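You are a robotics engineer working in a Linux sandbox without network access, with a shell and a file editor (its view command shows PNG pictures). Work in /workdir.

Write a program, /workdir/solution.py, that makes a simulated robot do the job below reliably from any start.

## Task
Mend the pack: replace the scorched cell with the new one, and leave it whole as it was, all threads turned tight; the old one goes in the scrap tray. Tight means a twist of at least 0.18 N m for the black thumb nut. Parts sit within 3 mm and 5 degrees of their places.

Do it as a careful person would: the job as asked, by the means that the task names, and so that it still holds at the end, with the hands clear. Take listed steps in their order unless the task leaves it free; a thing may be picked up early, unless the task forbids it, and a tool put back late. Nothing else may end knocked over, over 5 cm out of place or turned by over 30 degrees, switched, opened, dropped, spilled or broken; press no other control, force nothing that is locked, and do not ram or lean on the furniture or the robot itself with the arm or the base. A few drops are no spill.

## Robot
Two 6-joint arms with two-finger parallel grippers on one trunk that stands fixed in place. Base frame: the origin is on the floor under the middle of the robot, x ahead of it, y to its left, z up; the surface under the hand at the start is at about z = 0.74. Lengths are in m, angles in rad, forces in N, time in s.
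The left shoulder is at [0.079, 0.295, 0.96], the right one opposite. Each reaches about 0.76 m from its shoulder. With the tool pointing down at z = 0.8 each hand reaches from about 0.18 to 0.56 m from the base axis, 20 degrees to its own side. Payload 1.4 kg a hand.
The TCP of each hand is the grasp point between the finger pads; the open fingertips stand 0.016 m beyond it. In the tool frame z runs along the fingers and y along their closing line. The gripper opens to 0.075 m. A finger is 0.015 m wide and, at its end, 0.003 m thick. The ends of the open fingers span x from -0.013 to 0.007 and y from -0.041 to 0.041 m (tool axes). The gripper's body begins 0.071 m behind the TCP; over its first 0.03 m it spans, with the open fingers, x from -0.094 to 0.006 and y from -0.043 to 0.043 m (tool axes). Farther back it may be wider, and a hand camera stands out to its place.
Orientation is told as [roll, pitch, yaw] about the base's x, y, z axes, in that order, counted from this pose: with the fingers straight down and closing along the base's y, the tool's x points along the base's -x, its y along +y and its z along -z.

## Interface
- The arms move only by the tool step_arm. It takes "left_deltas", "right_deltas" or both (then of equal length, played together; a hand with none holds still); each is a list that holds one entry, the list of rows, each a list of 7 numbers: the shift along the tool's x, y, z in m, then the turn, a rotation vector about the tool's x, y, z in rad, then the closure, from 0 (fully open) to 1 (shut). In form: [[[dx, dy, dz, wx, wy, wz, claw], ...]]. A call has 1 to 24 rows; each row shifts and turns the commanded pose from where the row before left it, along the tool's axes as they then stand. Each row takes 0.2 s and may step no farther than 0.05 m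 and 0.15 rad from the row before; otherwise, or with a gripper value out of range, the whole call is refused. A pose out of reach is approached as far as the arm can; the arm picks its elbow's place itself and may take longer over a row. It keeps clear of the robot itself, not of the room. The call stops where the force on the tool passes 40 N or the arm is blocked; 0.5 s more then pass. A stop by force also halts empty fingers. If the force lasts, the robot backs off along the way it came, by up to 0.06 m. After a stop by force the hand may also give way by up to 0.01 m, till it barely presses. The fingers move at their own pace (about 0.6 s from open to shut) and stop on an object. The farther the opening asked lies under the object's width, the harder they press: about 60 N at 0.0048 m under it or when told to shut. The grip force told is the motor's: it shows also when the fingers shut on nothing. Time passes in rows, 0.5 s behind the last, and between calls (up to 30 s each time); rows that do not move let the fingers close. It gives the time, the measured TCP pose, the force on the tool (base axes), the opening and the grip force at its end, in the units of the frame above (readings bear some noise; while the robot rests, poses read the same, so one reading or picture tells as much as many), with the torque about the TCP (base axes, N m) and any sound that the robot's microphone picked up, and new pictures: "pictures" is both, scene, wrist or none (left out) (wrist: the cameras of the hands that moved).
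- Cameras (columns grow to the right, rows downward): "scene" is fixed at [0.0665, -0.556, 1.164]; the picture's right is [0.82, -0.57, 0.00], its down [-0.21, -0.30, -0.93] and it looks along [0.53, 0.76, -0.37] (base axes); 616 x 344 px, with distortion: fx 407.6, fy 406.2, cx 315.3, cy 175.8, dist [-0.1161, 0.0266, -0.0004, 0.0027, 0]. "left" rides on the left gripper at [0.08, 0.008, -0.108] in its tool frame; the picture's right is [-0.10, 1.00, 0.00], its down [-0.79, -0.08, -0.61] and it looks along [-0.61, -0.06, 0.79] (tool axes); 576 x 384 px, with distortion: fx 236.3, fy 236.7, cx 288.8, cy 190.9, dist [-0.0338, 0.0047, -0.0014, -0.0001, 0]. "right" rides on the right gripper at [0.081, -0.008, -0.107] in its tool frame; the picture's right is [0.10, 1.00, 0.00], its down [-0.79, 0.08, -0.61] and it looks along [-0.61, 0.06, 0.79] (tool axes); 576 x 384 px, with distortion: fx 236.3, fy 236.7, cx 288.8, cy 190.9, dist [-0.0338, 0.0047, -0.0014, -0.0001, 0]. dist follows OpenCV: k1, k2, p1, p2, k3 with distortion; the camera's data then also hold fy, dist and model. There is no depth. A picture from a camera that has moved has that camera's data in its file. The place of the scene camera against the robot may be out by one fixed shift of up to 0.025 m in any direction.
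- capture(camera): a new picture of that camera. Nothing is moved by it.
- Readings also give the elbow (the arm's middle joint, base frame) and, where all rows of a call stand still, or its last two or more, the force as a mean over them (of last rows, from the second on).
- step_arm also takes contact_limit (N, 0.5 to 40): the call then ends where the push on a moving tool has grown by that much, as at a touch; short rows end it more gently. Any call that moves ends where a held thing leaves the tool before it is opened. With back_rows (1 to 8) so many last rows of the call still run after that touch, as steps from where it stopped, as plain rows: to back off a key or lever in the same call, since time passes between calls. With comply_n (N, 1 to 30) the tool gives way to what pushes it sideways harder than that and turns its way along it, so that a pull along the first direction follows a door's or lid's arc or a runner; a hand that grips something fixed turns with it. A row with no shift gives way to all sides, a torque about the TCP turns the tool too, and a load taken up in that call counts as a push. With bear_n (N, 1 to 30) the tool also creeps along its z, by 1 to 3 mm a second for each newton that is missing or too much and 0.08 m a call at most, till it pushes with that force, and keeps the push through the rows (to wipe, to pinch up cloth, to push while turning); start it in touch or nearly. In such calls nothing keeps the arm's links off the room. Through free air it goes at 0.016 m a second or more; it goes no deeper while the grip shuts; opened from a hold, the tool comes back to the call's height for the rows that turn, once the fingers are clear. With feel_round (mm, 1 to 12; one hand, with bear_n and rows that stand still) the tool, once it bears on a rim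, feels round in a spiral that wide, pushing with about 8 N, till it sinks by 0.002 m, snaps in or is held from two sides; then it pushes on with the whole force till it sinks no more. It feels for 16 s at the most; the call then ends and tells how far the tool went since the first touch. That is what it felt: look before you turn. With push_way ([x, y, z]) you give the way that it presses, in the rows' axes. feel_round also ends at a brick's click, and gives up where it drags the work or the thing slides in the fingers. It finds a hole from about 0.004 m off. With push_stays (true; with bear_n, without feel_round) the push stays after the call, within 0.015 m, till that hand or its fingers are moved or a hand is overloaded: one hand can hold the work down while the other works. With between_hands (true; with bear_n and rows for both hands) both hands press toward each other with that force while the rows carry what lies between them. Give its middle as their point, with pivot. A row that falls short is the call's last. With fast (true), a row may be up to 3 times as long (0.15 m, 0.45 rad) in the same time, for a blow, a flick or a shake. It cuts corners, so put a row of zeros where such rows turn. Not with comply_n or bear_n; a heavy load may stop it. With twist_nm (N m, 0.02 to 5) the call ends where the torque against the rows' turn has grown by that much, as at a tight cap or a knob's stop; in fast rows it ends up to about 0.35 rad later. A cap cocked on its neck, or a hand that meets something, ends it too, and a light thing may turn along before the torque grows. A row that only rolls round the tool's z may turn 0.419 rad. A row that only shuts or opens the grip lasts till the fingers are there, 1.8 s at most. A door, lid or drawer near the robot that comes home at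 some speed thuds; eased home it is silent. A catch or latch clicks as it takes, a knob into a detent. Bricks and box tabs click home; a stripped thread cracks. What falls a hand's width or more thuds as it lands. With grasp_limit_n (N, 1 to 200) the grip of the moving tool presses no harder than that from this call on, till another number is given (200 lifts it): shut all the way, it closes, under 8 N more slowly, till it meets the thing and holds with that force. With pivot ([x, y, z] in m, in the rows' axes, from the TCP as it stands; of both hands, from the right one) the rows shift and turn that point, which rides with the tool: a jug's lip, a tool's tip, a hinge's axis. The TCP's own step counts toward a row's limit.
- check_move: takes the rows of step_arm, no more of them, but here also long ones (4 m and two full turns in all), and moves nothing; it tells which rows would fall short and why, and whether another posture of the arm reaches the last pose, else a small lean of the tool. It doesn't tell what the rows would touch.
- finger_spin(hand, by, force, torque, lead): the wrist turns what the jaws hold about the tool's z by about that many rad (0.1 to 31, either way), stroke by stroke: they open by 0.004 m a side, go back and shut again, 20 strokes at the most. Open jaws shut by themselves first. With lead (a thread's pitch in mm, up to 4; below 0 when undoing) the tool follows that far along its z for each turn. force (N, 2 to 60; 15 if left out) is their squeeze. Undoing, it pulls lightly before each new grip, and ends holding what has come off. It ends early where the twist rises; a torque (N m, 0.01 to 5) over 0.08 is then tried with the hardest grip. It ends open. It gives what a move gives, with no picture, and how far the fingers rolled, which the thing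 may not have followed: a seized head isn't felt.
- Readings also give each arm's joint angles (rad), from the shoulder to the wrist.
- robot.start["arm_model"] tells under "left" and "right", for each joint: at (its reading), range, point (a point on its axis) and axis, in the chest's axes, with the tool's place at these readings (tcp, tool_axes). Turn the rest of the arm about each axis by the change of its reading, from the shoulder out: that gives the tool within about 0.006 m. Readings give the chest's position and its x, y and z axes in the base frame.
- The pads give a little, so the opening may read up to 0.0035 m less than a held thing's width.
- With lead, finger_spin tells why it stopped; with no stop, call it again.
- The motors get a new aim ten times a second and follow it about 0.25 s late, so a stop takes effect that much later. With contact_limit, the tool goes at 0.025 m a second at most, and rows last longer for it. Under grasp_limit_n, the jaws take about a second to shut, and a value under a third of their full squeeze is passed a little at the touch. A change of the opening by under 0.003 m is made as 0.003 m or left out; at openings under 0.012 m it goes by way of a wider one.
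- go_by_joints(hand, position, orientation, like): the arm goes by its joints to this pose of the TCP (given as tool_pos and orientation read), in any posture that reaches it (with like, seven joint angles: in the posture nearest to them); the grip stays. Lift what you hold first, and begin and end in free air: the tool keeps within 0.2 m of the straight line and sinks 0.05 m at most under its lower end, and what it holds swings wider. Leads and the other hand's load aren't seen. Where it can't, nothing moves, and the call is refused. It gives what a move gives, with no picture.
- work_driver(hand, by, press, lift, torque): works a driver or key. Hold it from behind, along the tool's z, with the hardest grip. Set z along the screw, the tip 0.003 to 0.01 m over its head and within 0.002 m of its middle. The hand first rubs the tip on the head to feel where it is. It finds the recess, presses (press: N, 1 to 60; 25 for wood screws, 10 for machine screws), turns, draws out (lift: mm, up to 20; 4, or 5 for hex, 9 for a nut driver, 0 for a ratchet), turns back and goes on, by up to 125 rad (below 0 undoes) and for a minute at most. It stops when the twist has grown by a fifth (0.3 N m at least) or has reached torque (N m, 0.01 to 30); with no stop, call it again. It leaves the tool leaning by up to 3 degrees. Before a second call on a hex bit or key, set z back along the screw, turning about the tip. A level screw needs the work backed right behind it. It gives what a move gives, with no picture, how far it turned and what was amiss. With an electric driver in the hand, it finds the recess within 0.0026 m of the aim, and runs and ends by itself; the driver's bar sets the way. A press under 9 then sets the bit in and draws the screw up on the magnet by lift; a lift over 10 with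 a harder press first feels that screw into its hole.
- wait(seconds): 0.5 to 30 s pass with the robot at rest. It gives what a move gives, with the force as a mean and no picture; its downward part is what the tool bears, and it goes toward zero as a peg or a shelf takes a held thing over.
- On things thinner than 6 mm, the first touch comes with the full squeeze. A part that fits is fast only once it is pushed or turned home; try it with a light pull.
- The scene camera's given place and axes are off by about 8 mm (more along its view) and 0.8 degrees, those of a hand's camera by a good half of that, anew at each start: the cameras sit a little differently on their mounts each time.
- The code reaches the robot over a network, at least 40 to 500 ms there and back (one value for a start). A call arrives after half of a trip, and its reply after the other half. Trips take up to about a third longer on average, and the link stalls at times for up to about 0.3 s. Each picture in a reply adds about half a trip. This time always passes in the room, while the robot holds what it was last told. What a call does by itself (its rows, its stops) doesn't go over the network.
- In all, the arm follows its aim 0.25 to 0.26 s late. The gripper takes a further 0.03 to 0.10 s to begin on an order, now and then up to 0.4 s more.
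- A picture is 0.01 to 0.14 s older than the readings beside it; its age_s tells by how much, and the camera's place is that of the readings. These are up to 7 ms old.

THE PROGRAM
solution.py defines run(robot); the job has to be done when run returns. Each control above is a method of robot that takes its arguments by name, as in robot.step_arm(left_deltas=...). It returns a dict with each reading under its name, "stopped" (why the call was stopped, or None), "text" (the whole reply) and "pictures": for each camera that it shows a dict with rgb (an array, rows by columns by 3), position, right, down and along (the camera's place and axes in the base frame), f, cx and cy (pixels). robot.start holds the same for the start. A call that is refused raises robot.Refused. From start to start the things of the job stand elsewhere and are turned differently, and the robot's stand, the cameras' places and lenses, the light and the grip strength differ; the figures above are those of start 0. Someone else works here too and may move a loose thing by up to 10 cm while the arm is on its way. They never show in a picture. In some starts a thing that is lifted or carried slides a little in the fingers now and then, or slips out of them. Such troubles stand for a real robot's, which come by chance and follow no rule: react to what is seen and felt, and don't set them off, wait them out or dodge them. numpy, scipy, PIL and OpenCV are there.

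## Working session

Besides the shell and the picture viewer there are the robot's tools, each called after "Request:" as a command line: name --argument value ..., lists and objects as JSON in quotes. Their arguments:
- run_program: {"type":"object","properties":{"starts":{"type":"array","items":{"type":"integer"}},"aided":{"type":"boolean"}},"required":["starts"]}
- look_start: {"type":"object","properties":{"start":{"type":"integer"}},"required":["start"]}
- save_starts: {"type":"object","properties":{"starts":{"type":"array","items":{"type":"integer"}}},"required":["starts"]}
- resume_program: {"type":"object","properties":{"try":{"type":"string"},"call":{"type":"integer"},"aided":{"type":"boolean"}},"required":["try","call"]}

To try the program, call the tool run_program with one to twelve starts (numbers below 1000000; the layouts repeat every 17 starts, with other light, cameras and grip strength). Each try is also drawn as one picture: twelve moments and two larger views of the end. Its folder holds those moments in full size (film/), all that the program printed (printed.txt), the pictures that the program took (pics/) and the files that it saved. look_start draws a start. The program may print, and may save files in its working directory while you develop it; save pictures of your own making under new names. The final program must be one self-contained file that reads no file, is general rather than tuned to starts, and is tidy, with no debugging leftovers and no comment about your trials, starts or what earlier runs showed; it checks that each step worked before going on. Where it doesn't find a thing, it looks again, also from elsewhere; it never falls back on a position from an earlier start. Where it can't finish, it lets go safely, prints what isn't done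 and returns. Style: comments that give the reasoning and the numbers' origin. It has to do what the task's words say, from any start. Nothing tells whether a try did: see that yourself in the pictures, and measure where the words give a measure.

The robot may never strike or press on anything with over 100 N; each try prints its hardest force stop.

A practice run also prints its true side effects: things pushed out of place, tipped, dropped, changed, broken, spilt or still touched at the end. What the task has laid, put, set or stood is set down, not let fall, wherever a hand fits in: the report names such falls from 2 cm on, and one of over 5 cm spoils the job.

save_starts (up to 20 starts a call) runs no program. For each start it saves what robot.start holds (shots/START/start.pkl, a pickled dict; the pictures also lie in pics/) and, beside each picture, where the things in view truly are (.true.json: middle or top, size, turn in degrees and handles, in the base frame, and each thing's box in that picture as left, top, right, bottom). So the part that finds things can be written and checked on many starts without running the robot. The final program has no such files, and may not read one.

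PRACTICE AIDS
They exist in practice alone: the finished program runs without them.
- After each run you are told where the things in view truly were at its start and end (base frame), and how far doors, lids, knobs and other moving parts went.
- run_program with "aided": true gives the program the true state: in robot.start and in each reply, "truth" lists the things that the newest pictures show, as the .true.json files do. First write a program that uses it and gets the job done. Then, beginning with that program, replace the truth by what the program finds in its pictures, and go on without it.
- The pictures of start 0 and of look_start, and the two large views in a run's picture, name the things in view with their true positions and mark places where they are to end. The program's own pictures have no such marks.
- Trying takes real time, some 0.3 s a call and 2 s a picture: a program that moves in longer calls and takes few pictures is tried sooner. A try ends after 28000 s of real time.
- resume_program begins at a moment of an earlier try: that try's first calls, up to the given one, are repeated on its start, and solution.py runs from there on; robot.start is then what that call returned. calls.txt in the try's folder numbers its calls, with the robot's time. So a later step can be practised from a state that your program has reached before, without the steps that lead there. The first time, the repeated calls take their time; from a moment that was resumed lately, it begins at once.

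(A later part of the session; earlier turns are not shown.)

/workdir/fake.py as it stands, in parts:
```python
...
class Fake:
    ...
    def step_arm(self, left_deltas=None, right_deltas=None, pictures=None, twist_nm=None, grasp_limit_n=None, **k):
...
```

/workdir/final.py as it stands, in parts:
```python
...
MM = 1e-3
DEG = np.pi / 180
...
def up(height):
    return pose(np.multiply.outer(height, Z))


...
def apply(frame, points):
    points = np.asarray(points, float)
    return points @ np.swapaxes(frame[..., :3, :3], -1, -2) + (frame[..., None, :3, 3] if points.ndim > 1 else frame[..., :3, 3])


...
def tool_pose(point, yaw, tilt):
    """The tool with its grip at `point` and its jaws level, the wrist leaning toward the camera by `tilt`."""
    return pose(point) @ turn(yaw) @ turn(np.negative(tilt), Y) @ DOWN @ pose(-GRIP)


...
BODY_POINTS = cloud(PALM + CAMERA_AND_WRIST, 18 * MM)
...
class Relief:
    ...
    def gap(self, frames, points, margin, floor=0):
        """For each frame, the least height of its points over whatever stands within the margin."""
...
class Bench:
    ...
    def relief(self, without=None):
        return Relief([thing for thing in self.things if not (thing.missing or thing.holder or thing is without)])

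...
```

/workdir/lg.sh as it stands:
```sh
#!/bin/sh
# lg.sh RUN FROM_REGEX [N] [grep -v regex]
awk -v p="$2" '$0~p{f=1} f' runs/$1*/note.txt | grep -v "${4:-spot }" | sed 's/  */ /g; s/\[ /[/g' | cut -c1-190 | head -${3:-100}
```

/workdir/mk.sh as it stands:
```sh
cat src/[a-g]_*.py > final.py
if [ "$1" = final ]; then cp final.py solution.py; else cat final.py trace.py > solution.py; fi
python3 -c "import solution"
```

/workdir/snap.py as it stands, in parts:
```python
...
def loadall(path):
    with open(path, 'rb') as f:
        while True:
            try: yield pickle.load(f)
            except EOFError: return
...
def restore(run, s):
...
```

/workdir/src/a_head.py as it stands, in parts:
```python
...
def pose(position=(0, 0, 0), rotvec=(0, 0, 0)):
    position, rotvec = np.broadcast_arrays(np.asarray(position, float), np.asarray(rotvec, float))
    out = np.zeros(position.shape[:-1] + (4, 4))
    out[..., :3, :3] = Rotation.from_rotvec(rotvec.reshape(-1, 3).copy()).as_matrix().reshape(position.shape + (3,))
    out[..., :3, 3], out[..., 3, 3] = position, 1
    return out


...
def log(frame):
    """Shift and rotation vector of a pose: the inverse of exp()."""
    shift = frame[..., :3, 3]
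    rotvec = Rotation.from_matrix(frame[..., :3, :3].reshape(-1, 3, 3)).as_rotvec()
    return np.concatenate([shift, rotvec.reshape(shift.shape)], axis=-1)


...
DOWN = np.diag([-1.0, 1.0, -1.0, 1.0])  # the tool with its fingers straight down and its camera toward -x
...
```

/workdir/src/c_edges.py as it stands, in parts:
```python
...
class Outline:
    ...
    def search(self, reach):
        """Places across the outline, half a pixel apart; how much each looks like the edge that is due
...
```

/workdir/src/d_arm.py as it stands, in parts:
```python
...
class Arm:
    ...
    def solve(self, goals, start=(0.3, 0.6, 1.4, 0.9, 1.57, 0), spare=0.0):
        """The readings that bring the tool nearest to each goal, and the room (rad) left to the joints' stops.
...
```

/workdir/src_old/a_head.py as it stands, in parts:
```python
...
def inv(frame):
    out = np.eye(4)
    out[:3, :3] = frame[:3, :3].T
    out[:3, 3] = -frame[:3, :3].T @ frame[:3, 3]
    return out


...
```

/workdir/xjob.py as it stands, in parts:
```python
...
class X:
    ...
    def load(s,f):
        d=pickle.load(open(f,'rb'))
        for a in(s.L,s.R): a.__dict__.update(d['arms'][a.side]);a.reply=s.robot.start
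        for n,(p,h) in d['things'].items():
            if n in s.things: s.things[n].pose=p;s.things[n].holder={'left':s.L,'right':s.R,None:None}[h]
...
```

```bash
cd /workdir; export OMP_NUM_THREADS=1 OPENBLAS_NUM_THREADS=1; cat > t22.py <<'E'
from snap import *
from snap import _p,_T,_hand
job,_=restore('runs/023_start22',dict(state=pickle.load(open('st22.pkl','rb'))))
c=job.new_cell; sh=c.shape; rel=job.relief(c)
for gz in (50,40,32,22):
  print('grip',gz)
  for yaw in (-10,-15,-20,-25,-30,-40):
    T=np.arange(15,61,5)
    H=tool_pose(apply(c.pose,gz*MM*Z),yaw*DEG,T*DEG)
    g=rel.gap(H,BODY_POINTS,10*MM)/MM; r=job.arms[0].solve(H)[1]; r2=job.arms[0].solve(up(0.03)@H)[1]
    print(yaw,' '.join(f"{t}:{a:4.0f}/{min(b,b2):.2f}" for t,a,b,b2 in zip(T,g,r,r2) if min(b,b2)>0))
E
python3 t22.py | head -80
```

```text
grip 50
-10 30: -56/0.20 35: -57/0.33 40: -67/0.42 45: -78/0.49 50: -89/0.56 55:-101/0.61 60:-112/0.65
-15 30: -56/0.19 35: -52/0.32 40: -64/0.41 45: -76/0.48 50: -88/0.55 55:-100/0.60 60:-112/0.64
-20 30: -42/0.18 35: -51/0.30 40: -61/0.40 45: -72/0.47 50: -82/0.53 55: -77/0.59 60: -88/0.63
-25 30:   6/0.15 35: -22/0.28 40: -28/0.38 45: -41/0.45 50: -46/0.52 55: -52/0.57 60: -66/0.61
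-30 30:   6/0.12 35: -22/0.26 40: -36/0.35 45: -41/0.43 50: -55/0.49 55: -61/0.54 60: -68/0.58
-40 35: -22/0.19 40: -36/0.29 45: -49/0.36 50: -55/0.43 55: -68/0.48 60: -73/0.52
grip 40
-10 25: -36/0.10 30: -46/0.27 35: -57/0.37 40: -61/0.46 45: -72/0.53 50: -82/0.59 55: -93/0.64 60:-112/0.64
-15 25: -33/0.09 30: -42/0.26 35: -51/0.37 40: -61/0.45 45: -72/0.52 50: -82/0.58 55: -93/0.63 60: -88/0.65
-20 25: -32/0.07 30: -42/0.25 35: -51/0.35 40: -45/0.44 45: -56/0.51 50: -66/0.57 55: -77/0.62 60: -88/0.66
-25 25: -17/0.04 30: -27/0.23 35: -32/0.34 40: -36/0.42 45: -47/0.49 50: -53/0.55 55: -65/0.60 60: -71/0.64
-30 30: -27/0.20 35: -32/0.31 40: -36/0.40 45: -49/0.47 50: -59/0.53 55: -68/0.58 60: -73/0.62
-40 30: -27/0.13 35: -38/0.25 40: -52/0.34 45: -57/0.41 50: -62/0.47 55: -68/0.52 60: -73/0.56
grip 32
-10 25: -36/0.18 30: -46/0.31 35: -51/0.41 40: -61/0.49 45: -62/0.56 50: -73/0.61 55: -85/0.66 60: -96/0.62
-15 25: -33/0.17 30: -42/0.30 35: -51/0.40 40: -61/0.48 45: -56/0.55 50: -66/0.61 55: -77/0.65 60: -88/0.63
-20 25: -32/0.15 30: -42/0.29 35: -35/0.39 40: -45/0.47 45: -56/0.53 50: -66/0.59 55: -77/0.64 60: -88/0.64
-25 25: -24/0.14 30: -27/0.28 35: -32/0.37 40: -41/0.45 45: -53/0.52 50: -59/0.58 55: -65/0.62 60: -71/0.66
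-30 25: -24/0.11 30: -27/0.26 35: -35/0.35 40: -48/0.43 45: -53/0.50 50: -62/0.55 55: -68/0.60 60: -73/0.64
-40 25: -24/0.02 30: -34/0.20 35: -47/0.30 40: -52/0.38 45: -57/0.44 50: -62/0.50 55: -68/0.54 60: -73/0.58
grip 22
-10 20: -27/0.05 25: -32/0.24 30: -42/0.36 35: -41/0.45 40: -45/0.52 45: -57/0.59 50: -62/0.64 55: -68/0.64 60: -73/0.59
-15 20: -24/0.04 25: -32/0.24 30: -27/0.35 35: -35/0.44 40: -45/0.52 45: -57/0.58 50: -62/0.64 55: -68/0.64 60: -73/0.60
-20 20: -24/0.02 25: -24/0.23 30: -27/0.34 35: -39/0.43 40: -45/0.50 45: -53/0.57 50: -62/0.62 55: -68/0.66 60: -73/0.62
-25 25: -24/0.21 30: -31/0.33 35: -43/0.42 40: -48/0.49 45: -53/0.55 50: -59/0.61 55: -68/0.65 60: -73/0.63
-30 25: -24/0.19 30: -39/0.31 35: -43/0.40 40: -48/0.47 45: -57/0.53 50: -62/0.59 55: -68/0.63 60: -73/0.65
-40 25: -40/0.14 30: -43/0.26 35: -47/0.35 40: -52/0.42 45: -57/0.48 50: -62/0.53 55: -68/0.58 60: -73/0.61
```

```bash
cd /workdir; export OMP_NUM_THREADS=1 OPENBLAS_NUM_THREADS=1; cat > t23.py <<'E'
from snap import *
import re
for run in sorted(glob.glob('runs/02[0-3]*')):
    T=list(loadall(run+'/tape.pkl'))[1:]
    k=0
    for i,(name,a,r) in enumerate(T):
        if 'reach' in r['text'] or 'short' in r['text']:
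            side='left' if 'left_deltas' in a else 'right'
            if k<3: print(run,i+1,side,r[side+'_tool_pos'],np.round(np.degrees(r[side+'_orientation'])),r[side+'_joint angles'],r[side+'_elbow'],'\n   ',[l for l in r['text'].split('\n') if 'reach' in l or 'short' in l], r['stopped'])
            k+=1
    print(run,k)
print([k for k in r if k not in('text','pictures')])
E
python3 t23.py | cut -c1-420
```

```text
runs/020_start18 0
runs/021_start18 0
runs/022_start19 0
runs/022_start21 0
runs/022_start35 0
runs/023_start22 0
runs/023_start24 95 left [0.2673, 0.1318, 0.7901] [  1. -21.  39.] [0.75, 0.253, 0.0, 2.354, 0.49, 1.936, 1.421] [0.123, 0.241, 1.2161] 
    ["left hand out of reach, approached as far as the arm can: row 1 (row 1: the arm would meet the robot's body; short by 0.01 m and 0.0 rad)"] None
runs/023_start24 96 left [0.2673, 0.1319, 0.7901] [  1. -21.  39.] [0.75, 0.253, 0.0, 2.354, 0.49, 1.936, 1.421] [0.123, 0.241, 1.2161] 
    ["left hand out of reach, approached as far as the arm can: row 1 (row 1: the arm would meet the robot's body; short by 0.003 m and 0.0 rad)"] None
runs/023_start24 97 left [0.2673, 0.1319, 0.7901] [  1. -21.  39.] [0.75, 0.255, 0.0, 2.354, 0.49, 1.936, 1.421] [0.123, 0.241, 1.2161] 
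    ["left hand out of reach, approached as far as the arm can: row 1 (row 1: the arm would meet the robot's body; short by 0.004 m and 0.0 rad)"] None
runs/023_start24 4
runs/023_start25 0
runs/023_start27 0
runs/023_start31 0
runs/023_start33 0
['stopped', 'clock', 'left_tool_pos', 'left_orientation', 'left_force', 'left_torque', 'left_grip_width', 'left_gripper_force', 'left_joint angles', 'left_elbow', 'right_tool_pos', 'right_orientation', 'right_force', 'right_torque', 'right_grip_width', 'right_gripper_force', 'right_joint angles', 'right_elbow', "right joints allow a turn about the tool's z of", 'chest position', 'chest axes', 'truth']
```

```bash
cd /workdir; cat src/a_head.py > solution.py; cat >> solution.py <<'E'

def run(robot):
    import pickle
    s=robot.start
    rv=Rotation.from_euler("xyz", s["left_orientation"]).as_rotvec()
    now=pose(s["left_tool_pos"], rv)@DOWN
    out=[]
    for z in (0.76,0.86):
      for tilt in (0,25,45):
        for yaw in (-90,-45,0,45,80):
          for y in (-0.1,0,0.1,0.2,0.3):
            a=tool_pose((0.42,y,z),yaw*DEG,tilt*DEG); b=tool_pose((0.1,y,z),yaw*DEG,tilt*DEG)
            rows=[list(log(inv(now)@a))+[0.4], list(log(inv(a)@b))+[0.4]]
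            try:
                r=robot.check_move(left_deltas=[[[float(v) for v in q] for q in rows]])
                out.append((z,tilt,yaw,y,{k:v for k,v in r.items() if k!='pictures'}))
            except robot.Refused as e:
                out.append((z,tilt,yaw,y,dict(text='REF '+str(e))))
    pickle.dump(out,open('probe.pkl','wb'))
    print(out[12])
E
```

```text
(no output)
```

Request:
run_program --starts '[24]' --aided true

```text
start 24: the program ran to its end; ended at 18 s after 150 calls; force stops 0; side effects: none; picture: runs/024_start24/film.png
truly, at the start (base frame, m): green cell middle [0.41, 0.141, 0.784], turned -45.0 degrees; green cell middle [0.431, 0.12, 0.784], turned -45.0 degrees; new cell middle [0.368, 0.017, 0.772], turned -15.0 degrees; green cell middle [0.495, 0.057, 0.784], turned -45.0 degrees; pack cover middle [0.453, 0.099, 0.824], turned -45.0 degrees; black thumb nut middle [0.391, 0.161, 0.844], turned -45.0 degrees; black thumb nut middle [0.514, 0.037, 0.844], turned -45.0 degrees; scrap top [0.643, -0.092, 0.744], turned -45.0 degrees; five-cell pack base middle [0.453, 0.099, 0.797], turned -45.0 degrees; leaflet middle [0.563, 0.259, 0.873], turned -47.0 degrees; scrap tray middle [0.643, -0.092, 0.757], turned -45.0 degrees
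truly, at the end (base frame, m): green cell middle [0.41, 0.141, 0.784], turned -45.0 degrees; green cell middle [0.431, 0.12, 0.784], turned -45.0 degrees; new cell middle [0.368, 0.017, 0.772], turned -15.0 degrees; green cell middle [0.495, 0.057, 0.784], turned -45.0 degrees; pack cover middle [0.453, 0.099, 0.824], turned -45.0 degrees; black thumb nut middle [0.391, 0.161, 0.844], turned -45.0 degrees; black thumb nut middle [0.514, 0.037, 0.844], turned -45.0 degrees; scrap top [0.643, -0.092, 0.744], turned -45.0 degrees; five-cell pack base middle [0.453, 0.099, 0.797], turned -45.0 degrees; leaflet middle [0.563, 0.259, 0.873], turned -47.0 degrees; scrap tray middle [0.643, -0.092, 0.757], turned -45.0 degrees
(0.76, 0, 0, 0.1, {'stopped': None, 'text': "left hand would fall short: row 2 (row 2: the arm would meet the robot's body; short by 0.07 m and 0.0 rad; no clear posture reaches the last pose from here)", 'left hand would fall short': "row 2 (row 2: the arm would meet the robot's body; short by 0.07 m and 0.0 rad; no clear posture reaches the last pose from here)", 'truth': [{'name': 'green cell', 'centre': [0.41, 0.141, 0.784], 'size': [0.026, 0.026, 0.065], 'yaw': -45.0, 'tilt': 0, 'foot_top_z': [0.752, 0.817]}, {'name': 'green cell', 'centre': [0.431, 0.12, 0.784], 'size': [0.026, 0.026, 0.065], 'yaw': -45.0, 'tilt': 0, 'foot_top_z': [0.752, 0.817]}, {'name': 'new cell', 'centre': [0.368, 0.017, 0.772], 'size': [0.026, 0.026, 0.065], 'yaw': -15.0, 'tilt': 0, 'foot_top_z': [0.74, 0.805]}, {'name': 'green cell', 'centre': [0.495, 0.057, 0.784], 'size': [0.026, 0.026, 0.065], 'yaw': -45.0, 'tilt': 0, 'foot_top_z': [0.752, 0.817]}, {'name': 'pack cover', 'centre': [0.453, 0.099, 0.824], 'size': [0.204, 0.048, 0.025], 'yaw': -45.0, 'tilt': 0, 'foot_top_z':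 [0.811, 0.836]}, {'name': 'black thumb nut', 'centre': [0.391, 0.161, 0.844], 'size': [0.028, 0.028, 0.016], 'yaw': -45.0, 'tilt': 0, 'foot_top_z': [0.836, 0.852]}, {'name': 'black thumb nut', 'centre': [0.514, 0.037, 0.844], 'size': [0.028, 0.028, 0.016], 'yaw': -45.0, 'tilt': 0, 'foot_top_z': [0.836, 0.852]}, {'name': 'scrap', 'top': [0.643, -0.092, 0.744], 'size': [0.144, 0.104], 'yaw': -45.0}, {'name': 'five-cell pack base', 'centre': [0.453, 0.099, 0.797], 'size': [0.196, 0.044, 0.097], 'yaw': -45.0, 'tilt': 0, 'foot_top_z': [0.748, 0.845]}, {'name': 'leaflet', 'centre': [0.563, 0.259, 0.873], 'size': [0.42, 0.193, 0.265], 'yaw': -47.0, 'tilt': 0, 'foot_top_z': [0.74, 1.005]}, {'name': 'scrap tray', 'centre': [0.643, -0.092, 0.757], 'size': [0.15, 0.11, 0.035], 'yaw': -45.0, 'tilt': 0, 'foot_top_z': [0.74, 0.775]}]})
```

```bash
cd /workdir; export OMP_NUM_THREADS=1 OPENBLAS_NUM_THREADS=1; cat > t24.py <<'E'
import pickle,re,numpy as np
exec(open('src/a_head.py').read())
D=pickle.load(open('runs/024_start24/probe.pkl','rb'))
last=None
for z,tilt,yaw,y,r in D:
    t=r['text']; m=re.search(r"\(row 2: ([^;]*); short by ([\d.]+) m and ([\d.]+)",t)
    if (z,tilt,yaw)!=last: print(f"\n{z} t{tilt} yaw{yaw:4d}",end=': ')
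    last=(z,tilt,yaw)
    if 'row 1' in t: print('   r1       ',end=' | '); continue
    if not m: print('   ok       ' if 'short' not in t else t,end=' | '); continue
    x=0.1+float(m[2]); cam=apply(tool_pose((x,y,z),yaw*DEG,tilt*DEG),(0.081,0.008,-0.108))
    print(f"{x:.2f}{'B' if 'body' in m[1] else '?'} {cam[0]:.2f},{cam[1]:5.2f}",end=' | ')
print(set(re.findall(r"row \d: ([^;]*);",' '.join(r['text'] for *_,r in D))))
E
python3 t24.py
```

```text
0.76 t0 yaw -90:    r1        |    r1        | 0.25? 0.26, 0.18 | 0.23B 0.24, 0.28 | 0.23B 0.24, 0.38 | 
0.76 t0 yaw -45:    r1        |    r1        | 0.21? 0.16, 0.16 | 0.21B 0.16, 0.26 | 0.21B 0.16, 0.36 | 
0.76 t0 yaw   0:    r1        | 0.38? 0.30, 0.01 | 0.17B 0.09, 0.11 | 0.18B 0.10, 0.21 | 0.20B 0.12, 0.31 | 
0.76 t0 yaw  45:    r1        | 0.36? 0.30,-0.05 | 0.21B 0.15, 0.05 | 0.21B 0.15, 0.15 | 0.21B 0.15, 0.25 | 
0.76 t0 yaw  80:    r1        | 0.38? 0.35,-0.08 | 0.25? 0.23, 0.02 | 0.23B 0.20, 0.12 | 0.23B 0.20, 0.22 | 
0.76 t25 yaw -90:    r1        | 0.29? 0.30, 0.12 | 0.23B 0.24, 0.22 | 0.23B 0.24, 0.32 | 0.23B 0.24, 0.42 | 
0.76 t25 yaw -45:    r1        |    r1        | 0.27B 0.19, 0.19 | 0.27B 0.19, 0.29 | 0.27B 0.19, 0.39 | 
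0.76 t25 yaw   0:    r1        |    r1        | 0.31B 0.19, 0.11 | 0.31B 0.19, 0.21 | 0.31B 0.19, 0.31 | 
0.76 t25 yaw  45:    r1        |    r1        | 0.28B 0.19, 0.02 | 0.28B 0.19, 0.12 | 0.28B 0.19, 0.22 | 
0.76 t25 yaw  80:    r1        |    r1        | 0.39? 0.36,-0.02 | 0.25? 0.22, 0.08 | 0.23B 0.20, 0.18 | 
0.76 t45 yaw -90:    r1        | 0.23B 0.24, 0.14 | 0.23B 0.24, 0.24 | 0.23B 0.24, 0.34 | 0.30? 0.31, 0.44 | 
0.76 t45 yaw -45:    r1        | 0.28B 0.19, 0.10 | 0.28B 0.19, 0.20 | 0.28B 0.19, 0.30 | 0.28B 0.19, 0.40 | 
0.76 t45 yaw   0:    r1        |    r1        | 0.33B 0.19, 0.11 | 0.33B 0.19, 0.21 | 0.33B 0.19, 0.31 | 
0.76 t45 yaw  45:    r1        |    r1        | 0.40? 0.29, 0.01 | 0.29B 0.19, 0.11 | 0.29B 0.19, 0.21 | 
0.76 t45 yaw  80:    r1        |    r1        |    r1        | 0.40? 0.36, 0.06 | 0.24B 0.20, 0.16 | 
0.86 t0 yaw -90:    r1        |    r1        | 0.40? 0.41, 0.18 | 0.21B 0.21, 0.28 | 0.21B 0.21, 0.38 | 
0.86 t0 yaw -45:    r1        |    r1        | 0.30? 0.25, 0.16 | 0.20B 0.15, 0.26 | 0.20B 0.15, 0.36 | 
0.86 t0 yaw   0:    r1        | 0.40? 0.32, 0.01 | 0.17B 0.09, 0.11 | 0.17B 0.09, 0.21 | 0.22B 0.14, 0.31 | 
0.86 t0 yaw  45:    r1        | 0.39? 0.33,-0.05 | 0.20B 0.13, 0.05 | 0.20B 0.13, 0.15 | 0.20B 0.13, 0.25 | 
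0.86 t0 yaw  80:    r1        | 0.40? 0.38,-0.08 | 0.25? 0.23, 0.02 | 0.20B 0.18, 0.12 | 0.20B 0.18, 0.22 | 
0.86 t25 yaw -90:    r1        |    r1        | 0.21B 0.21, 0.22 | 0.21B 0.21, 0.32 | 0.21B 0.21, 0.42 | 
0.86 t25 yaw -45:    r1        |    r1        | 0.20B 0.12, 0.19 | 0.23B 0.15, 0.29 | 0.20B 0.12, 0.39 | 
0.86 t25 yaw   0:    r1        |    r1        | 0.17B 0.05, 0.11 | 0.17B 0.05, 0.21 | 0.27B 0.15, 0.31 | 
0.86 t25 yaw  45:    r1        |    r1        | 0.35? 0.26, 0.02 | 0.20B 0.10, 0.12 | 0.20B 0.10, 0.22 | 
0.86 t25 yaw  80:    r1        |    r1        | 0.39? 0.36,-0.02 | 0.25? 0.22, 0.08 | 0.20B 0.17, 0.18 | 
0.86 t45 yaw -90:    r1        | 0.21B 0.21, 0.14 | 0.21B 0.21, 0.24 | 0.21B 0.21, 0.34 | 0.30? 0.31, 0.44 | 
0.86 t45 yaw -45:    r1        | 0.40? 0.30, 0.10 | 0.21B 0.12, 0.20 | 0.22B 0.13, 0.30 | 0.20B 0.10, 0.40 | 
0.86 t45 yaw   0:    r1        |    r1        | 0.17B 0.03, 0.11 | 0.26B 0.12, 0.21 | 0.27B 0.13, 0.31 | 
0.86 t45 yaw  45:    r1        |    r1        |    r1        | 0.20? 0.10, 0.11 | 0.21B 0.10, 0.21 | 
0.86 t45 yaw  80:    r1        |    r1        |    r1        | 0.40? 0.36, 0.06 | 0.23? 0.19, 0.16 | {'joint 6 at its end (1 is at the shoulder)', 'the arm would meet the other arm', "the arm would meet the robot's body"}
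```

```bash
cd /workdir; sh mk.sh; ./lg.sh 023_start31 'look#112' 42 'best_goal\|-> \['; for r in runs/02[123]*; do awk '/start_nut\(/{f=1} f&&/ \. /{a[++n]=$0} f&&/nut_height\(/{print FILENAME, a[n-3] "\n" a[n-1]; f=0}' $r/note.txt; done | sed 's/  */ /g; s/runs.//; s/.note.txt//; s/lag.*\] w//' | paste - - | cut -c1-230
```

```text
1013.7 c572 look#112 left <-1.4 -87.0 122.1 yaw 0 tilt 25 roll 0> HELD [-0.7 -86.8 107.7 | 0.1 0.3 -45.1] slid [0.1 0.2 0.2 | -0.3 0.3 -0.0]
1015.2 c573 . l 2 <-1.1 -86.8 121.0 yaw 0 tilt 25 roll 0> lag [0.8 0.3 0.8] w 26.4 F [1.6 -0.9 1. ] Tz 0.02
1016.1 c574 . l 1 <-1.7 -86.9 119.4 yaw 0 tilt 26 roll -0> lag [0.1 0.3 -0.7] w 26.4 F [3.9 -3.6 2.6] Tz -0.01
1016.1 c574 lower([-1.1 -87.0 101.8 | 0.0 0.0 -45.0], array(7,))
1017.0 c575 . l 1 <-1.9 -87.1 118.9 yaw -0 tilt 26 roll -0> lag [-0. 0. 0.3] w 26.4 F [3.7 -2.7 0. ] Tz -0.04
1017.8 c576 . l 1 <-2.1 -87.1 118.7 yaw 0 tilt 26 roll -0> lag [-0.2 0. 1.6] w 26.4 F [-3. 2.4 -0.4] Tz 0.0
1018.7 c577 . l 1 <-2.1 -86.7 117.8 yaw 0 tilt 26 roll -0> lag [-0.2 0.4 2.1] w 26.4 F [-1.6 1.4 0.1] Tz -0.05
1019.6 c578 . l 1 <-2.1 -86.7 116.0 yaw 0 tilt 26 roll -0> lag [-0.2 0.4 1.8] w 26.4 F [-2.4 2.1 2.6] Tz -0.04
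1020.4 c579 . l 1 <-2.3 -87.5 116.0 yaw 0 tilt 26 roll 0> lag [-0.4 -0.4 3.3] w 26.4 F [-2.8 2.4 4.2] Tz -0.01
1021.3 c580 . l 1 <-2.2 -87.2 115.8 yaw 0 tilt 26 roll 0> lag [-0.3 -0.1 4.6] w 26.4 F [-0.3 -0.7 7.5] Tz -0.02
1022.2 c581 . l 1 <-1.9 -86.9 115.8 yaw 0 tilt 26 roll 0> lag [-0.1 0.1 2.8] w 26.4 F [-0.1 -0.6 6.9] Tz -0.01
1022.2 c581 -> False
1023.1 c582 fit 316/342 41/41 116/118 244/244 view [0. -0.7 0.2] [0.1 0.1 0. ]
1023.1 c582 look#113 left <-1.8 -87.3 116.6 yaw 0 tilt 26 roll -0> HELD [-1.1 -87.2 102.2 | 0.1 0.1 -45.0] slid [0.1 0.2 0.2 | -0.3 0.3 -0.0]
1023.1 c582 -> None cpu 2.3
1031.1 c584 . l 31 <2.8 -87.1 116.4 yaw -128 tilt 26 roll -0> lag [2.6 -0.8 2.7] w 26.4 F [-18.3 8. 1.9] Tz -0.13
1032.1 c585 . l 1 <1.8 -86.7 115.0 yaw -129 tilt 26 roll -0> lag [1.6 -0.5 1.3] w 48.3 F [-4.5 1.9 -0.4] Tz 0.05
1032.1 c585 nut_height(right nut)
1033.0 c586 fit 16/69 64/64 60/83 258/264 view [0.9 0.8 1.1] [-0. -0.1 0.1]
1033.0 c586 look#114 left <2.2 -85.3 114.9 yaw -129 tilt 26 roll -0> right nut True [0.3 -87.2 101.8 | -0.0 0.1 0.0]
1033.0 c586 -> 0.1018
1033.0 c586 -> None cpu 4.6
1033.0 c586 plan_strokes(right nut)
1033.0 c586 -> Strokes(left tilt 25 -120..60)
1035.6 c587 . l 5 <2.2 -85.6 138.9 yaw -120 tilt 25 roll 0> lag [2. 1.8 1.4] w 48.3 F [7.4 -3.6 0.9] Tz -0.03
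1036.5 c588 fit 3/88 54/66 12/203 view [0.4 -0. -0.2] [-0.1 0. 0.1]
1036.5 c588 look#115 left <1.0 -85.4 137.7 yaw -120 tilt 25 roll 0>
1039.9 c589 . l 12 <-2.7 -87.8 135.6 yaw -30 tilt 24 roll -0> lag [-2. -0. -1.9] w 48.3 F [4.8 -2.6 -0.4] Tz -0.04
1040.8 c590 fit 20/122 74/75 0/247 view [-0.3 0.4 0.3] [-0.1 -0.1 0. ]
1040.8 c590 look#116 left <-2.7 -87.9 135.6 yaw -30 tilt 24 roll -0>
1044.5 c591 . l 12 <-0.2 -87.8 135.8 yaw 60 tilt 25 roll -0> lag [-0.1 -0.7 -1.5] w 48.3 F [-3.2 2.5 -0.3] Tz -0.03
1045.4 c592 fit 58/163 232/246 8/149 view [-0.2 0.1 -0.8] [-0. -0.2 -0.1]
1045.4 c592 look#117 left <0.2 -87.5 136.4 yaw 60 tilt 25 roll -0>
1046.7 c593 . l 1 <0.2 -87.6 136.4 yaw 60 tilt 25 roll -0> lag [0.5 -1. 0.2] w 48.3 F [-1.9 1.8 -0.9] Tz -0.04
1047.8 c594 . l 2 <0.2 -88.7 116.7 yaw 60 tilt 25 roll -0> lag [-0.1 -1.3 1.6] w 48.3 F [2.2 -2.4 0.5] Tz -0.02
1047.8 c594 nut_height(right nut)
1048.7 c595 fit 57/98 6/65 220/270 9/128 view [-0.3 0.3 -0.4] [-0. -0.1 -0.1]
1048.7 c595 fit 58/111 220/270 9/147 view [-0.3 0.2 -0.4] [-0. -0.1 -0.1]
1048.7 c595 look#118 left <-0.3 -88.2 116.3 yaw 60 tilt 25 roll 0> right nut False [0.0 -87.0 101.5 | 0.0 0.0 0.0]
1048.7 c595 !! nut_height: Mishap the right nut doesn't show on its stud
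1048.7 c595 !! screw_on: Mishap the right nut doesn't show on its stud
1050.2 c596 . l 1 <-0.3 -88.2 116.3 yaw 60 tilt 25 roll 0> lag [-0.2 -1.3 1.5] w 48.3 F [2.7 -1.7 1.3] Tz -0.03
022_start21 1067.6 c508 . l 1 <-1.0 -86.5 112.2 yaw 0 tilt 40 roll 0>  26.9 F [-4. 2.3 3.8] Tz 0.03	1074.2 c511 . l 13 <-6.9 -79.3 102.3 yaw -104 tilt 38 roll -2>  26.9 F [-2.6 -0.3 -3.6] Tz 0.07
022_start21 1357.9 c631 . l 1 <-1.0 87.3 115.3 yaw -0 tilt 25 roll 0>  26.6 F [-4.4 1.9 6.8] Tz 0.02	1364.6 c634 . l 15 <-1.3 86.6 115.6 yaw -124 tilt 25 roll -0>  26.6 F [-1.7 -0.1 0.9] Tz 0.07
022_start35 1038.6 c563 . l 1 <0.4 -86.3 114.3 yaw 15 tilt 25 roll -0>  27.1 F [-3.1 1.7 6.9] Tz 0.08	1044.5 c566 . l 15 <-3.2 -85.0 109.6 yaw -109 tilt 25 roll -1>  27.1 F [-8.2 2.9 -5.3] Tz 0.07
022_start35 1289.3 c674 . l 1 <-0.3 87.9 116.3 yaw -0 tilt 25 roll -0>  26.4 F [ 0.7 -0.8 7. ] Tz 0.02	1295.3 c677 . l 15 <0.1 87.2 113.9 yaw -120 tilt 25 roll 0>  26.4 F [ 1.7 -0.7 3.2] Tz 0.03
023_start25 1066.0 c624 . l 1 <-2.5 -87.1 112.1 yaw 15 tilt 35 roll 0>  26.5 F [ 2. -2.6 8. ] Tz 0.0	1076.1 c628 . l 35 <1.8 -85.3 113.3 yaw -95 tilt 35 roll 0>  26.5 F [-7.4 3. -2. ] Tz 0.05
023_start25 1428.4 c784 . l 1 <-0.4 87.2 114.2 yaw 0 tilt 25 roll 0>  26.5 F [-1. 0.8 7.9] Tz -0.06	1437.6 c788 . l 30 <1.2 86.1 114.2 yaw -113 tilt 26 roll 0>  26.5 F [-13.3 2.1 2.3] Tz -0.08
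023_start25 1490.1 c829 . l 1 <13.2 87.1 108.8 yaw 0 tilt 8 roll -3>  23.9 F [ 7.2 -1.5 4.8] Tz 0.06	1497.1 c832 . l 22 <-9.7 78.4 109.2 yaw -134 tilt 8 roll -3>  23.9 F [ 5.5 -2.2 1.6] Tz 0.05
023_start27 1337.3 c643 . l 1 <-1.0 -87.3 114.8 yaw 15 tilt 40 roll -0>  27.0 F [-4.8 3.4 3. ] Tz 0.01	1349.5 c647 . l 40 <0.8 -86.6 115.3 yaw -94 tilt 41 roll -0>  27.0 F [-1. 0.4 1.7] Tz 0.08
023_start27 1819.9 c816 . l 1 <0.8 87.4 115.6 yaw -0 tilt 25 roll -0>  26.2 F [2.1 0.1 8.4] Tz -0.02	1829.4 c820 . l 26 <0.0 84.7 115.5 yaw -105 tilt 25 roll 0>  26.2 F [-5.4 1.7 2.6] Tz 0.0
023_start31 1021.3 c580 . l 1 <-2.2 -87.2 115.8 yaw 0 tilt 26 roll 0>  26.4 F [-0.3 -0.7 7.5] Tz -0.02	1031.1 c584 . l 31 <2.8 -87.1 116.4 yaw -128 tilt 26 roll -0>  26.4 F [-18.3 8. 1.9] Tz -0.13
023_start31 1083.2 c615 . l 12 <-1.2 -87.5 135.3 yaw -31 tilt 25 roll -0>  47.8 F [-2.5 1.6 -1.5] Tz -0.06	1089.6 c619 . l 1 <1.1 -88.5 138.6 yaw 60 tilt 25 roll -0>  47.8 F [-4.1 2.2 -1.1] Tz -0.03
023_start33 887.7 c492 . l 1 <-2.9 -87.2 114.4 yaw 0 tilt 25 roll 0>  26.6 F [ 2.2 -0.1 7.4] Tz 0.0	 895.2 c495 . l 24 <0.7 -85.9 114.7 yaw -124 tilt 25 roll 0>  26.6 F [-5.1 1.5 -1.2] Tz 0.05
023_start33 1145.1 c620 . l 1 <0.1 86.5 114.2 yaw -0 tilt 25 roll 0>  26.6 F [-0.1 0.1 9.6] Tz -0.04	1151.8 c623 . l 20 <1.0 85.8 114.5 yaw -99 tilt 25 roll 0>  26.6 F [-1.1 1.1 2.9] Tz 0.08
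```

```bash
cd /workdir; ./lg.sh 023_start25 '^1428.4' 75 'best_goal\|-> \[\|-> None' | cut -c1-170 | grep -v 'lower\|c81[0-9]  *\. \|c82[0-7]  *\. '
```

```text
1428.4 c784 . l 1 <-0.4 87.2 114.2 yaw 0 tilt 25 roll 0> lag [-0.6 0.2 1.6] w 26.5 F [-1. 0.8 7.9] Tz -0.06
1429.2 c785 . l 1 <-0.4 87.1 114.8 yaw 0 tilt 25 roll -0> lag [-0.6 0.1 0.2] w 26.5 F [-3.9 1. 3.1] Tz -0.02
1429.2 c785 -> False
1430.0 c786 fit 335/369 41/41 309/317 169/171 view [0. -0.3 0.2] [-0. -0. 0.1]
1430.0 c786 look#127 left <-0.4 87.3 115.1 yaw 0 tilt 25 roll -0> HELD [-0.7 87.3 102.1 | -0.3 0.1 -90.0] slid [-0.1 -0.1 -0.2 | -0.4 -0.0 0.0]
1437.6 c788 . l 30 <1.2 86.1 114.2 yaw -113 tilt 26 roll 0> lag [1. -1. 1.3] w 26.5 F [-13.3 2.1 2.3] Tz -0.08
1438.5 c789 . l 1 <2.1 85.5 113.0 yaw -114 tilt 26 roll 0> lag [2. -1.6 0.2] w 47.6 F [-7. 0.1 0.3] Tz 0.08
1438.5 c789 nut_height(left nut)
1439.3 c790 fit 42/72 59/60 177/222 115/115 view [1.3 0.3 0.9] [0. -0.2 0.3]
1439.3 c790 look#128 left <1.8 86.7 113.1 yaw -113 tilt 26 roll 0> left nut True [0.3 87.0 101.3 | -0.0 0.1 0.0]
1439.3 c790 -> 0.1013
1439.3 c790 plan_strokes(left nut)
1439.3 c790 -> Strokes(left tilt 25 -102..78)
1441.6 c791 . l 5 <4.4 86.7 135.8 yaw -103 tilt 25 roll 0> lag [3.9 -0.1 -1.4] w 47.6 F [7.2 -0.7 1. ] Tz -0.02
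1442.4 c792 fit 7/148 165/191 13/112 view [0.4 1. -0.2] [-0. 0. 0.2]
1442.4 c792 look#129 left <2.9 87.0 133.5 yaw -102 tilt 25 roll 0>
1445.9 c793 . l 13 <0.2 83.7 136.5 yaw -13 tilt 25 roll -1> lag [-0. -2. -1.7] w 47.6 F [5.2 -1.6 0.8] Tz -0.01
1446.7 c794 fit 92/354 254/293 23/160 view [0.1 0.9 0.6] [-0.3 -0.1 0.1]
1446.7 c794 look#130 left <-1.0 84.1 135.4 yaw -13 tilt 25 roll -1>
1450.0 c795 . l 12 <3.1 85.3 139.5 yaw 77 tilt 25 roll -1> lag [2.3 -0.9 1.6] w 47.6 F [2.1 -0.9 0.7] Tz 0.0
1450.8 c796 fit 2/52 58/71 0/110 view [0.1 -0.3 -0.4] [0.1 -0. 0. ]
1450.8 c796 look#131 left <2.4 85.8 138.7 yaw 78 tilt 25 roll -1>
1451.9 c797 . l 1 <2.4 85.8 138.7 yaw 78 tilt 25 roll -1> lag [0.4 0.1 -0.3] w 47.6 F [-4.3 1.5 0. ] Tz 0.03
1452.9 c798 . l 2 <1.2 88.0 124.1 yaw 78 tilt 25 roll -1> lag [1.2 1.2 9.3] w 47.3 F [2.3 -1. 13.7] Tz -0.06
1452.9 c798 nut_height(left nut)
1453.7 c799 fit 0/4 2/55 60/64 22/142 view [-0.3 -0. -0.4] [0.1 -0. -0.1]
1453.7 c799 fit 3/17 60/64 22/159 view [-0.3 -0. -0.3] [0.1 -0. -0.1]
1453.7 c799 look#132 left <1.0 88.1 123.8 yaw 78 tilt 25 roll -1> left nut False [0.0 87.0 101.5 | 0.0 0.0 0.0]
1453.7 c799 !! nut_height: Mishap the left nut doesn't show on its stud
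1453.7 c799 !! screw_on: Mishap the left nut doesn't show on its stud
1454.9 c800 . l 1 <1.0 88.3 123.8 yaw 78 tilt 25 roll -1> lag [1. 1.4 9. ] w 47.3 F [0.4 -1.6 14.2] Tz -0.06
1454.9 c800 recover(left nut)
1454.9 c800 find(left nut)
1455.7 c801 . l 1 <1.2 88.9 125.8 yaw 78 tilt 25 roll -1> lag [0.2 0.7 2. ] w 47.6 F [3.6 -3.8 6.5] Tz -0.09
1456.5 c802 fit 0/16 63/66 22/161 view [-0.5 0.6 0.6] [-0. 0.1 -0.2]
1456.5 c802 look#133 left <1.1 88.9 125.7 yaw 78 tilt 25 roll -1>
1456.5 c802 spot left nut 0.35 [13.9 91.0 100.8 | 0.3 0.5 6.5] cpu 1.7
1456.5 c802 screw_on(left nut)
1456.5 c802 start_nut(left nut)
1456.5 c802 fetch(left nut, Goals(1))
1456.5 c802 pick(left nut, <0.0 0.0 13.5 yaw -15 tilt 25 roll 0>)
1462.2 c803 . l 13 <12.9 91.8 139.8 yaw -8 tilt 24 roll 1> lag [-1. 0.7 -2.6] w 47.6 F [5.5 -1.7 -0.1] Tz 0.08
1463.0 c804 . l 1 <12.7 91.8 139.4 yaw -8 tilt 24 roll 1> lag [-0.7 0.5 -2. ] w 47.6 F [5.9 -2.5 0.5] Tz 0.03
1463.8 c805 fit 93/303 38/62 236/250 28/185 view [1.2 0.8 0.1] [-0.2 0.1 0. ]
1463.8 c805 look#134 left <11.8 90.8 138.3 yaw -8 tilt 24 roll 0> left nut True [17.8 84.6 96.4 | -0.1 0.1 6.5]
1464.9 c806 . l 1 <16.7 86.8 137.7 yaw -8 tilt 25 roll 0> lag [-1.3 1.9 -0.5] w 47.6 F [-5.5 1.8 0.3] Tz 0.03
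1465.7 c807 fit 94/304 36/62 199/205 28/187 view [-0.7 -0.2 0.2] [0. -0.2 0.1]
1465.7 c807 look#135 left <17.0 87.9 138.2 yaw -8 tilt 25 roll 0> left nut True [18.0 86.1 96.1 | -0.0 0.1 6.5]
1467.0 c808 . l 2 <18.7 88.0 111.8 yaw -8 tilt 25 roll 0> lag [0.4 2. 1.9] w 47.6 F [-0.4 -0.4 1.2] Tz 0.05
1467.8 c809 fit 109/373 34/61 259/285 33/187 view [0.2 0.4 0.3] [-0.1 0. 0. ]
1467.8 c809 look#136 left <17.8 88.1 110.2 yaw -8 tilt 25 roll 0> left nut True [19.5 86.6 96.5 | -0.0 0.1 6.5]
1475.8 c817 fit 127/362 26/44 293/336 177/190 view [1.4 2. 0.3] [-0.5 0.1 -0. ]
1475.8 c817 fit 127/358 48/48 293/336 177/190 view [1.4 2. 0.3] [-0.5 0.1 -0. ]
1475.8 c817 look#137 left <11.5 83.5 115.2 yaw -9 tilt 23 roll -1> HELD [2.5 85.0 107.0 | 0.6 0.7 6.1] slid [0.0 -0.0 0.0 | 0.0 0.0 0.0]
1475.8 c817 insert(left nut, [0.0 87.0 101.8 | 0.0 0.0 15.0])
1478.8 c819 fit 49/278 32/52 260/287 35/192 view [-0.4 -0.2 -1.7] [0.3 -0.4 -0. ]
1478.8 c819 fit 49/278 47/51 260/287 35/192 view [-0.4 -0.2 -1.7] [0.3 -0.4 -0. ]
1478.8 c819 look#138 left <-8.6 82.4 124.0 yaw -0 tilt 30 roll -2> HELD [-18.5 82.6 114.7 | -1.4 -10.0 15.2] slid [0.0 -0.0 0.0 | -0.0 0.0 0.0]
1482.2 c821 fit 37/293 19/54 264/358 16/171 view [1.4 0.5 0. ] [-0.1 0.2 0.1]
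1482.2 c821 fit 37/293 60/60 264/358 16/171 view [1.4 0.5 0. ] [-0.1 0.2 0.1]
1482.2 c821 look#139 left <-4.3 83.5 121.2 yaw -0 tilt 17 roll -3> HELD [-15.1 84.0 112.9 | -0.9 -8.1 14.9] slid [0.0 0.0 0.0 | 0.0 0.0 -0.0]
1484.8 c823 fit 161/221 63/64 330/367 191/212 view [0.3 1.6 -0.3] [-0.5 -0. 0. ]
1484.8 c823 look#140 left <10.4 87.2 113.3 yaw 1 tilt 7 roll -3> HELD [-2.4 87.5 106.0 | 0.3 0.1 15.4] slid [-0.7 0.1 -0.8 | -0.2 -0.8 0.0]
```

```bash
cd /workdir; export OMP_NUM_THREADS=1 OPENBLAS_NUM_THREADS=1; cat tp.py | head -30; python3 tp.py 023_start25 788 792 1 | tail -22 | cut -c1-200; python3 tp.py 023_start31 585 588 1 | cut -c1-200
```

```text
"""tp.py RUN first last [rows] : readings from the tape"""
from snap import *
np.set_printoptions(precision=4,suppress=True)
run=glob.glob(f'runs/{sys.argv[1]}*')[0]; a,b=map(int,sys.argv[2:4])
for i,x in enumerate(loadall(run+'/tape.pkl')):
    if i>b: break
    if i>=a:
        h='left' if 'left_deltas' in x[1] else 'right'; r=x[2]; rows=np.array(x[1][h+'_deltas'][0])
        print(i,h[0],len(rows),'t',r['clock'],r[h+'_joint angles'],r[h+'_tool_pos'],r[h+'_force'],r[h+'_torque'],[l for l in r['text'].split('\n') if not l.startswith(('left','right','clock','chest')) or 'reach' in l][:3])
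        if len(sys.argv)>4 and len(rows)<9 and abs(rows[:,:6]).max()>0: print(rows)
        for t in r.get('truth') or []:
            if t['name'] in ('five-cell pack base','pack cover') or 'nut' in t['name']: print('     ',t['name'],t['centre'])
      black thumb nut [0.54, 0.013, 0.844]
      five-cell pack base [0.54, 0.1, 0.797]
790 l 1 t 1439.3 [0.154, 1.031, 0.0, 0.735, 1.435, 1.112, -1.751] [0.5411, 0.1905, 0.8648] [-5.7, 0.7, 0.0] [0.02, 0.02, 0.02] []
      pack cover [0.539, 0.101, 0.824]
      black thumb nut [0.54, 0.187, 0.85]
      black thumb nut [0.54, 0.013, 0.844]
      five-cell pack base [0.54, 0.1, 0.797]
791 l 5 t 1441.6 [0.157, 0.948, 0.0, 0.796, 1.36, 1.117, -1.534] [0.5425, 0.1901, 0.8883] [7.2, -0.7, 1.0] [0.08, 0.03, -0.02] []
[[-0.0058  0.0012 -0.0107 -0.0085 -0.0024 -0.0072  0.36  ]
 [-0.0058  0.0013 -0.0107 -0.0085 -0.0024 -0.0072  0.36  ]
 [ 0.      0.      0.      0.      0.      0.      0.36  ]
 [-0.0004 -0.0003 -0.0004 -0.0338  0.0055 -0.0843  0.36  ]
 [-0.0008 -0.0017  0.0002 -0.04    0.002  -0.0874  0.36  ]]
      pack cover [0.548, 0.1, 0.826]
      black thumb nut [0.553, 0.187, 0.852]
      black thumb nut [0.552, 0.013, 0.846]
      five-cell pack base [0.546, 0.1, 0.799]
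792 l 1 t 1442.4 [0.157, 0.948, 0.0, 0.801, 1.36, 1.115, -1.534] [0.5414, 0.1901, 0.8869] [6.9, -0.7, 0.9] [0.04, 0.01, -0.01] []
      pack cover [0.548, 0.1, 0.826]
      black thumb nut [0.553, 0.187, 0.852]
      black thumb nut [0.552, 0.013, 0.846]
      five-cell pack base [0.546, 0.1, 0.799]
585 l 1 t 1032.1 [0.447, 1.023, 0.0, 0.744, 1.429, 1.134, -1.84] [0.4937, 0.0571, 0.8662] [-4.5, 1.9, -0.4] [-0.03, 0.0, 0.05] []
586 l 1 t 1033.0 [0.447, 1.023, 0.0, 0.744, 1.429, 1.134, -1.84] [0.4937, 0.0571, 0.8663] [-3.8, 1.8, -0.9] [-0.02, 0.01, 0.04] []
587 l 5 t 1035.6 [0.45, 0.935, 0.0, 0.805, 1.37, 1.138, -1.663] [0.4933, 0.0574, 0.8909] [7.4, -3.6, 0.9] [0.05, -0.02, -0.03] []
[[-0.0047  0.0013 -0.011  -0.0047  0.0007 -0.0038  0.36  ]
 [-0.0047  0.0013 -0.011  -0.0047  0.0007 -0.0038  0.36  ]
 [ 0.      0.      0.      0.      0.      0.      0.36  ]
 [-0.0012  0.0001  0.0001 -0.034   0.0061 -0.0693  0.36  ]
 [-0.0016 -0.0009  0.0004 -0.0365  0.003  -0.0725  0.36  ]]
588 l 1 t 1036.5 [0.45, 0.935, 0.0, 0.81, 1.37, 1.138, -1.663] [0.4922, 0.0576, 0.8896] [6.5, -2.7, 0.9] [-0.01, 0.0, -0.05] []
```

```bash
cd /workdir; sed -n '788,792p' runs/023_start25/calls.txt | cut -c1-200; cat > solution.py <<'E'
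import numpy as np
def show(tag, r):
    print(tag, r['clock'], r['left_tool_pos'], r['left_force'], r['left_grip_width'], [(t['name'][:9], t['centre'], t.get('tilt')) for t in r.get('truth') or [] if t['name'] in ('pack cover',) or 'nut' in t['name']], [l for l in r['text'].split('\n') if 'sound' in l or 'hear' in l])
def run(robot):
    show('start', robot.start)
    z = [0.0] * 6 + [0.36]
    show('wait', robot.step_arm(left_deltas=[[z] * 10], pictures='both'))
    for k in range(8):
        show(k, robot.step_arm(left_deltas=[[[-0.00145, 0.0003, -0.0027, -0.0021, -0.0006, -0.0018, 0.36]]], pictures='both'))
    for k in range(2):
        show(k, robot.step_arm(left_deltas=[[[-0.0004, -0.0003, -0.0004, -0.0338, 0.0055, -0.0843, 0.36]]], pictures='both'))
E
```

```text
788 1437.6 s step_arm
789 1438.5 s step_arm
790 1439.3 s step_arm
791 1441.6 s step_arm
792 1442.4 s step_arm
```

Request:
resume_program --try "023_start25" --call 790 --aided true

```text
start 25: the program ran to its end; ended at 1451 s after 11 calls; force stops 0; side effects: none; picture: runs/025_start25/film.png
truly, at the start (base frame, m): green cell middle [0.54, 0.16, 0.784], turned -90.0 degrees; green cell middle [0.54, 0.13, 0.784], turned -90.0 degrees; green cell middle [0.54, 0.1, 0.784], turned -90.0 degrees; new cell middle [0.446, 0.413, 0.772], turned 25.0 degrees; pack cover middle [0.54, 0.1, 0.824], turned -90.0 degrees; black thumb nut middle [0.54, 0.187, 0.844], turned -90.0 degrees; black thumb nut middle [0.54, 0.013, 0.844], turned -90.0 degrees; scrap top [0.54, -0.17, 0.744], turned -90.0 degrees; five-cell pack base middle [0.54, 0.1, 0.797], turned -90.0 degrees; scrap tray middle [0.54, -0.17, 0.757], turned -90.0 degrees
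truly, at the end (base frame, m): pack cover middle [0.548, 0.1, 0.826], turned -90.0 degrees; black thumb nut middle [0.552, 0.187, 0.852], turned 131.0 degrees; black thumb nut middle [0.551, 0.013, 0.846], turned -90.0 degrees; scorched cell middle [0.54, -0.169, 0.776], turned 0.0 degrees; scrap top [0.54, -0.17, 0.744], turned -90.0 degrees; five-cell pack base middle [0.545, 0.1, 0.799], turned -90.0 degrees; leaflet middle [0.746, -0.038, 0.873], turned -79.0 degrees; scrap tray middle [0.54, -0.17, 0.757], turned -90.0 degrees
start 1439.3 [0.541, 0.1903, 0.8646] [-5.9, 0.4, -0.4] 0.0476 [('pack cove', [0.539, 0.101, 0.824], 0), ('black thu', [0.54, 0.187, 0.85], 0), ('black thu', [0.54, 0.013, 0.844], 0)] []
wait 1442.0 [0.5411, 0.1903, 0.8646] [-6.4, 0.9, -0.1] 0.0476 [('pack cove', [0.539, 0.101, 0.824], 0), ('black thu', [0.54, 0.187, 0.85], 0), ('black thu', [0.54, 0.013, 0.844], 0)] []
0 1442.8 [0.5452, 0.1901, 0.8668] [-8.1, 1.4, -1.5] 0.0476 [('pack cove', [0.539, 0.101, 0.824], 0), ('black thu', [0.54, 0.187, 0.85], 0), ('black thu', [0.54, 0.013, 0.844], 0)] []
1 1443.7 [0.5482, 0.1894, 0.8702] [-6.3, 0.0, -1.0] 0.0476 [('pack cove', [0.539, 0.101, 0.824], 0), ('black thu', [0.54, 0.187, 0.85], 0), ('black thu', [0.54, 0.013, 0.844], 0)] []
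2 1444.6 [0.55, 0.1899, 0.8711] [3.4, 0.3, 0.2] 0.0476 [('pack cove', [0.54, 0.101, 0.824], 1), ('black thu', [0.542, 0.187, 0.85], 1), ('black thu', [0.541, 0.013, 0.844], 1)] []
3 1445.4 [0.5533, 0.1901, 0.8752] [-7.9, 0.9, -2.9] 0.0476 [('pack cove', [0.543, 0.1, 0.825], 3), ('black thu', [0.545, 0.187, 0.851], 3), ('black thu', [0.545, 0.013, 0.845], 3)] []
4 1446.5 [0.5574, 0.1895, 0.8766] [-3.0, -0.3, -2.3] 0.0476 [('pack cove', [0.547, 0.1, 0.826], 7), ('black thu', [0.551, 0.187, 0.852], 7), ('black thu', [0.55, 0.013, 0.846], 7)] []
5 1447.4 [0.562, 0.1911, 0.8792] [-18.8, 1.9, -8.0] 0.0481 [('pack cove', [0.548, 0.1, 0.826], 7), ('black thu', [0.552, 0.187, 0.852], 7), ('black thu', [0.551, 0.013, 0.846], 7)] []
6 1448.2 [0.564, 0.1917, 0.8822] [-20.0, 3.2, -5.7] 0.0486 [('pack cove', [0.548, 0.1, 0.826], 8), ('black thu', [0.553, 0.187, 0.852], 8), ('black thu', [0.552, 0.013, 0.846], 8)] []
7 1449.1 [0.563, 0.1898, 0.8862] [6.1, -0.3, -0.4] 0.0476 [('pack cove', [0.548, 0.1, 0.826], 8), ('black thu', [0.553, 0.187, 0.852], 8), ('black thu', [0.552, 0.013, 0.846], 8)] []
0 1450.0 [0.5482, 0.1898, 0.8871] [6.5, -0.2, -1.0] 0.0476 [('pack cove', [0.548, 0.1, 0.826], 7), ('black thu', [0.552, 0.187, 0.852], 7), ('black thu', [0.551, 0.013, 0.846], 7)] []
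1 1450.8 [0.5418, 0.1903, 0.8877] [2.4, -0.2, 0.3] 0.0476 [('pack cove', [0.548, 0.1, 0.826], 7), ('black thu', [0.552, 0.187, 0.852], 7), ('black thu', [0.551, 0.013, 0.846], 7)] []
```

```bash
cd /workdir; cat > solution.py <<'E'
import numpy as np
def show(tag, r):
    print(tag, r['left_tool_pos'], r['left_orientation'], r['left_joint angles'], r['left_force'], [l[:150] for l in r['text'].split('\n') if 'reach' in l or 'short' in l or 'allow' in l])
def run(robot):
    show('start', robot.start)
    row = [-0.00145, 0.0003, -0.0027, -0.0021, -0.0006, -0.0018, 0.36]
    print(robot.check_move(left_deltas=[[row] * 8])['text'][:300])
    for k in range(8):
        show(k, robot.step_arm(left_deltas=[[row]]))
E
```

```text
(no output)
```

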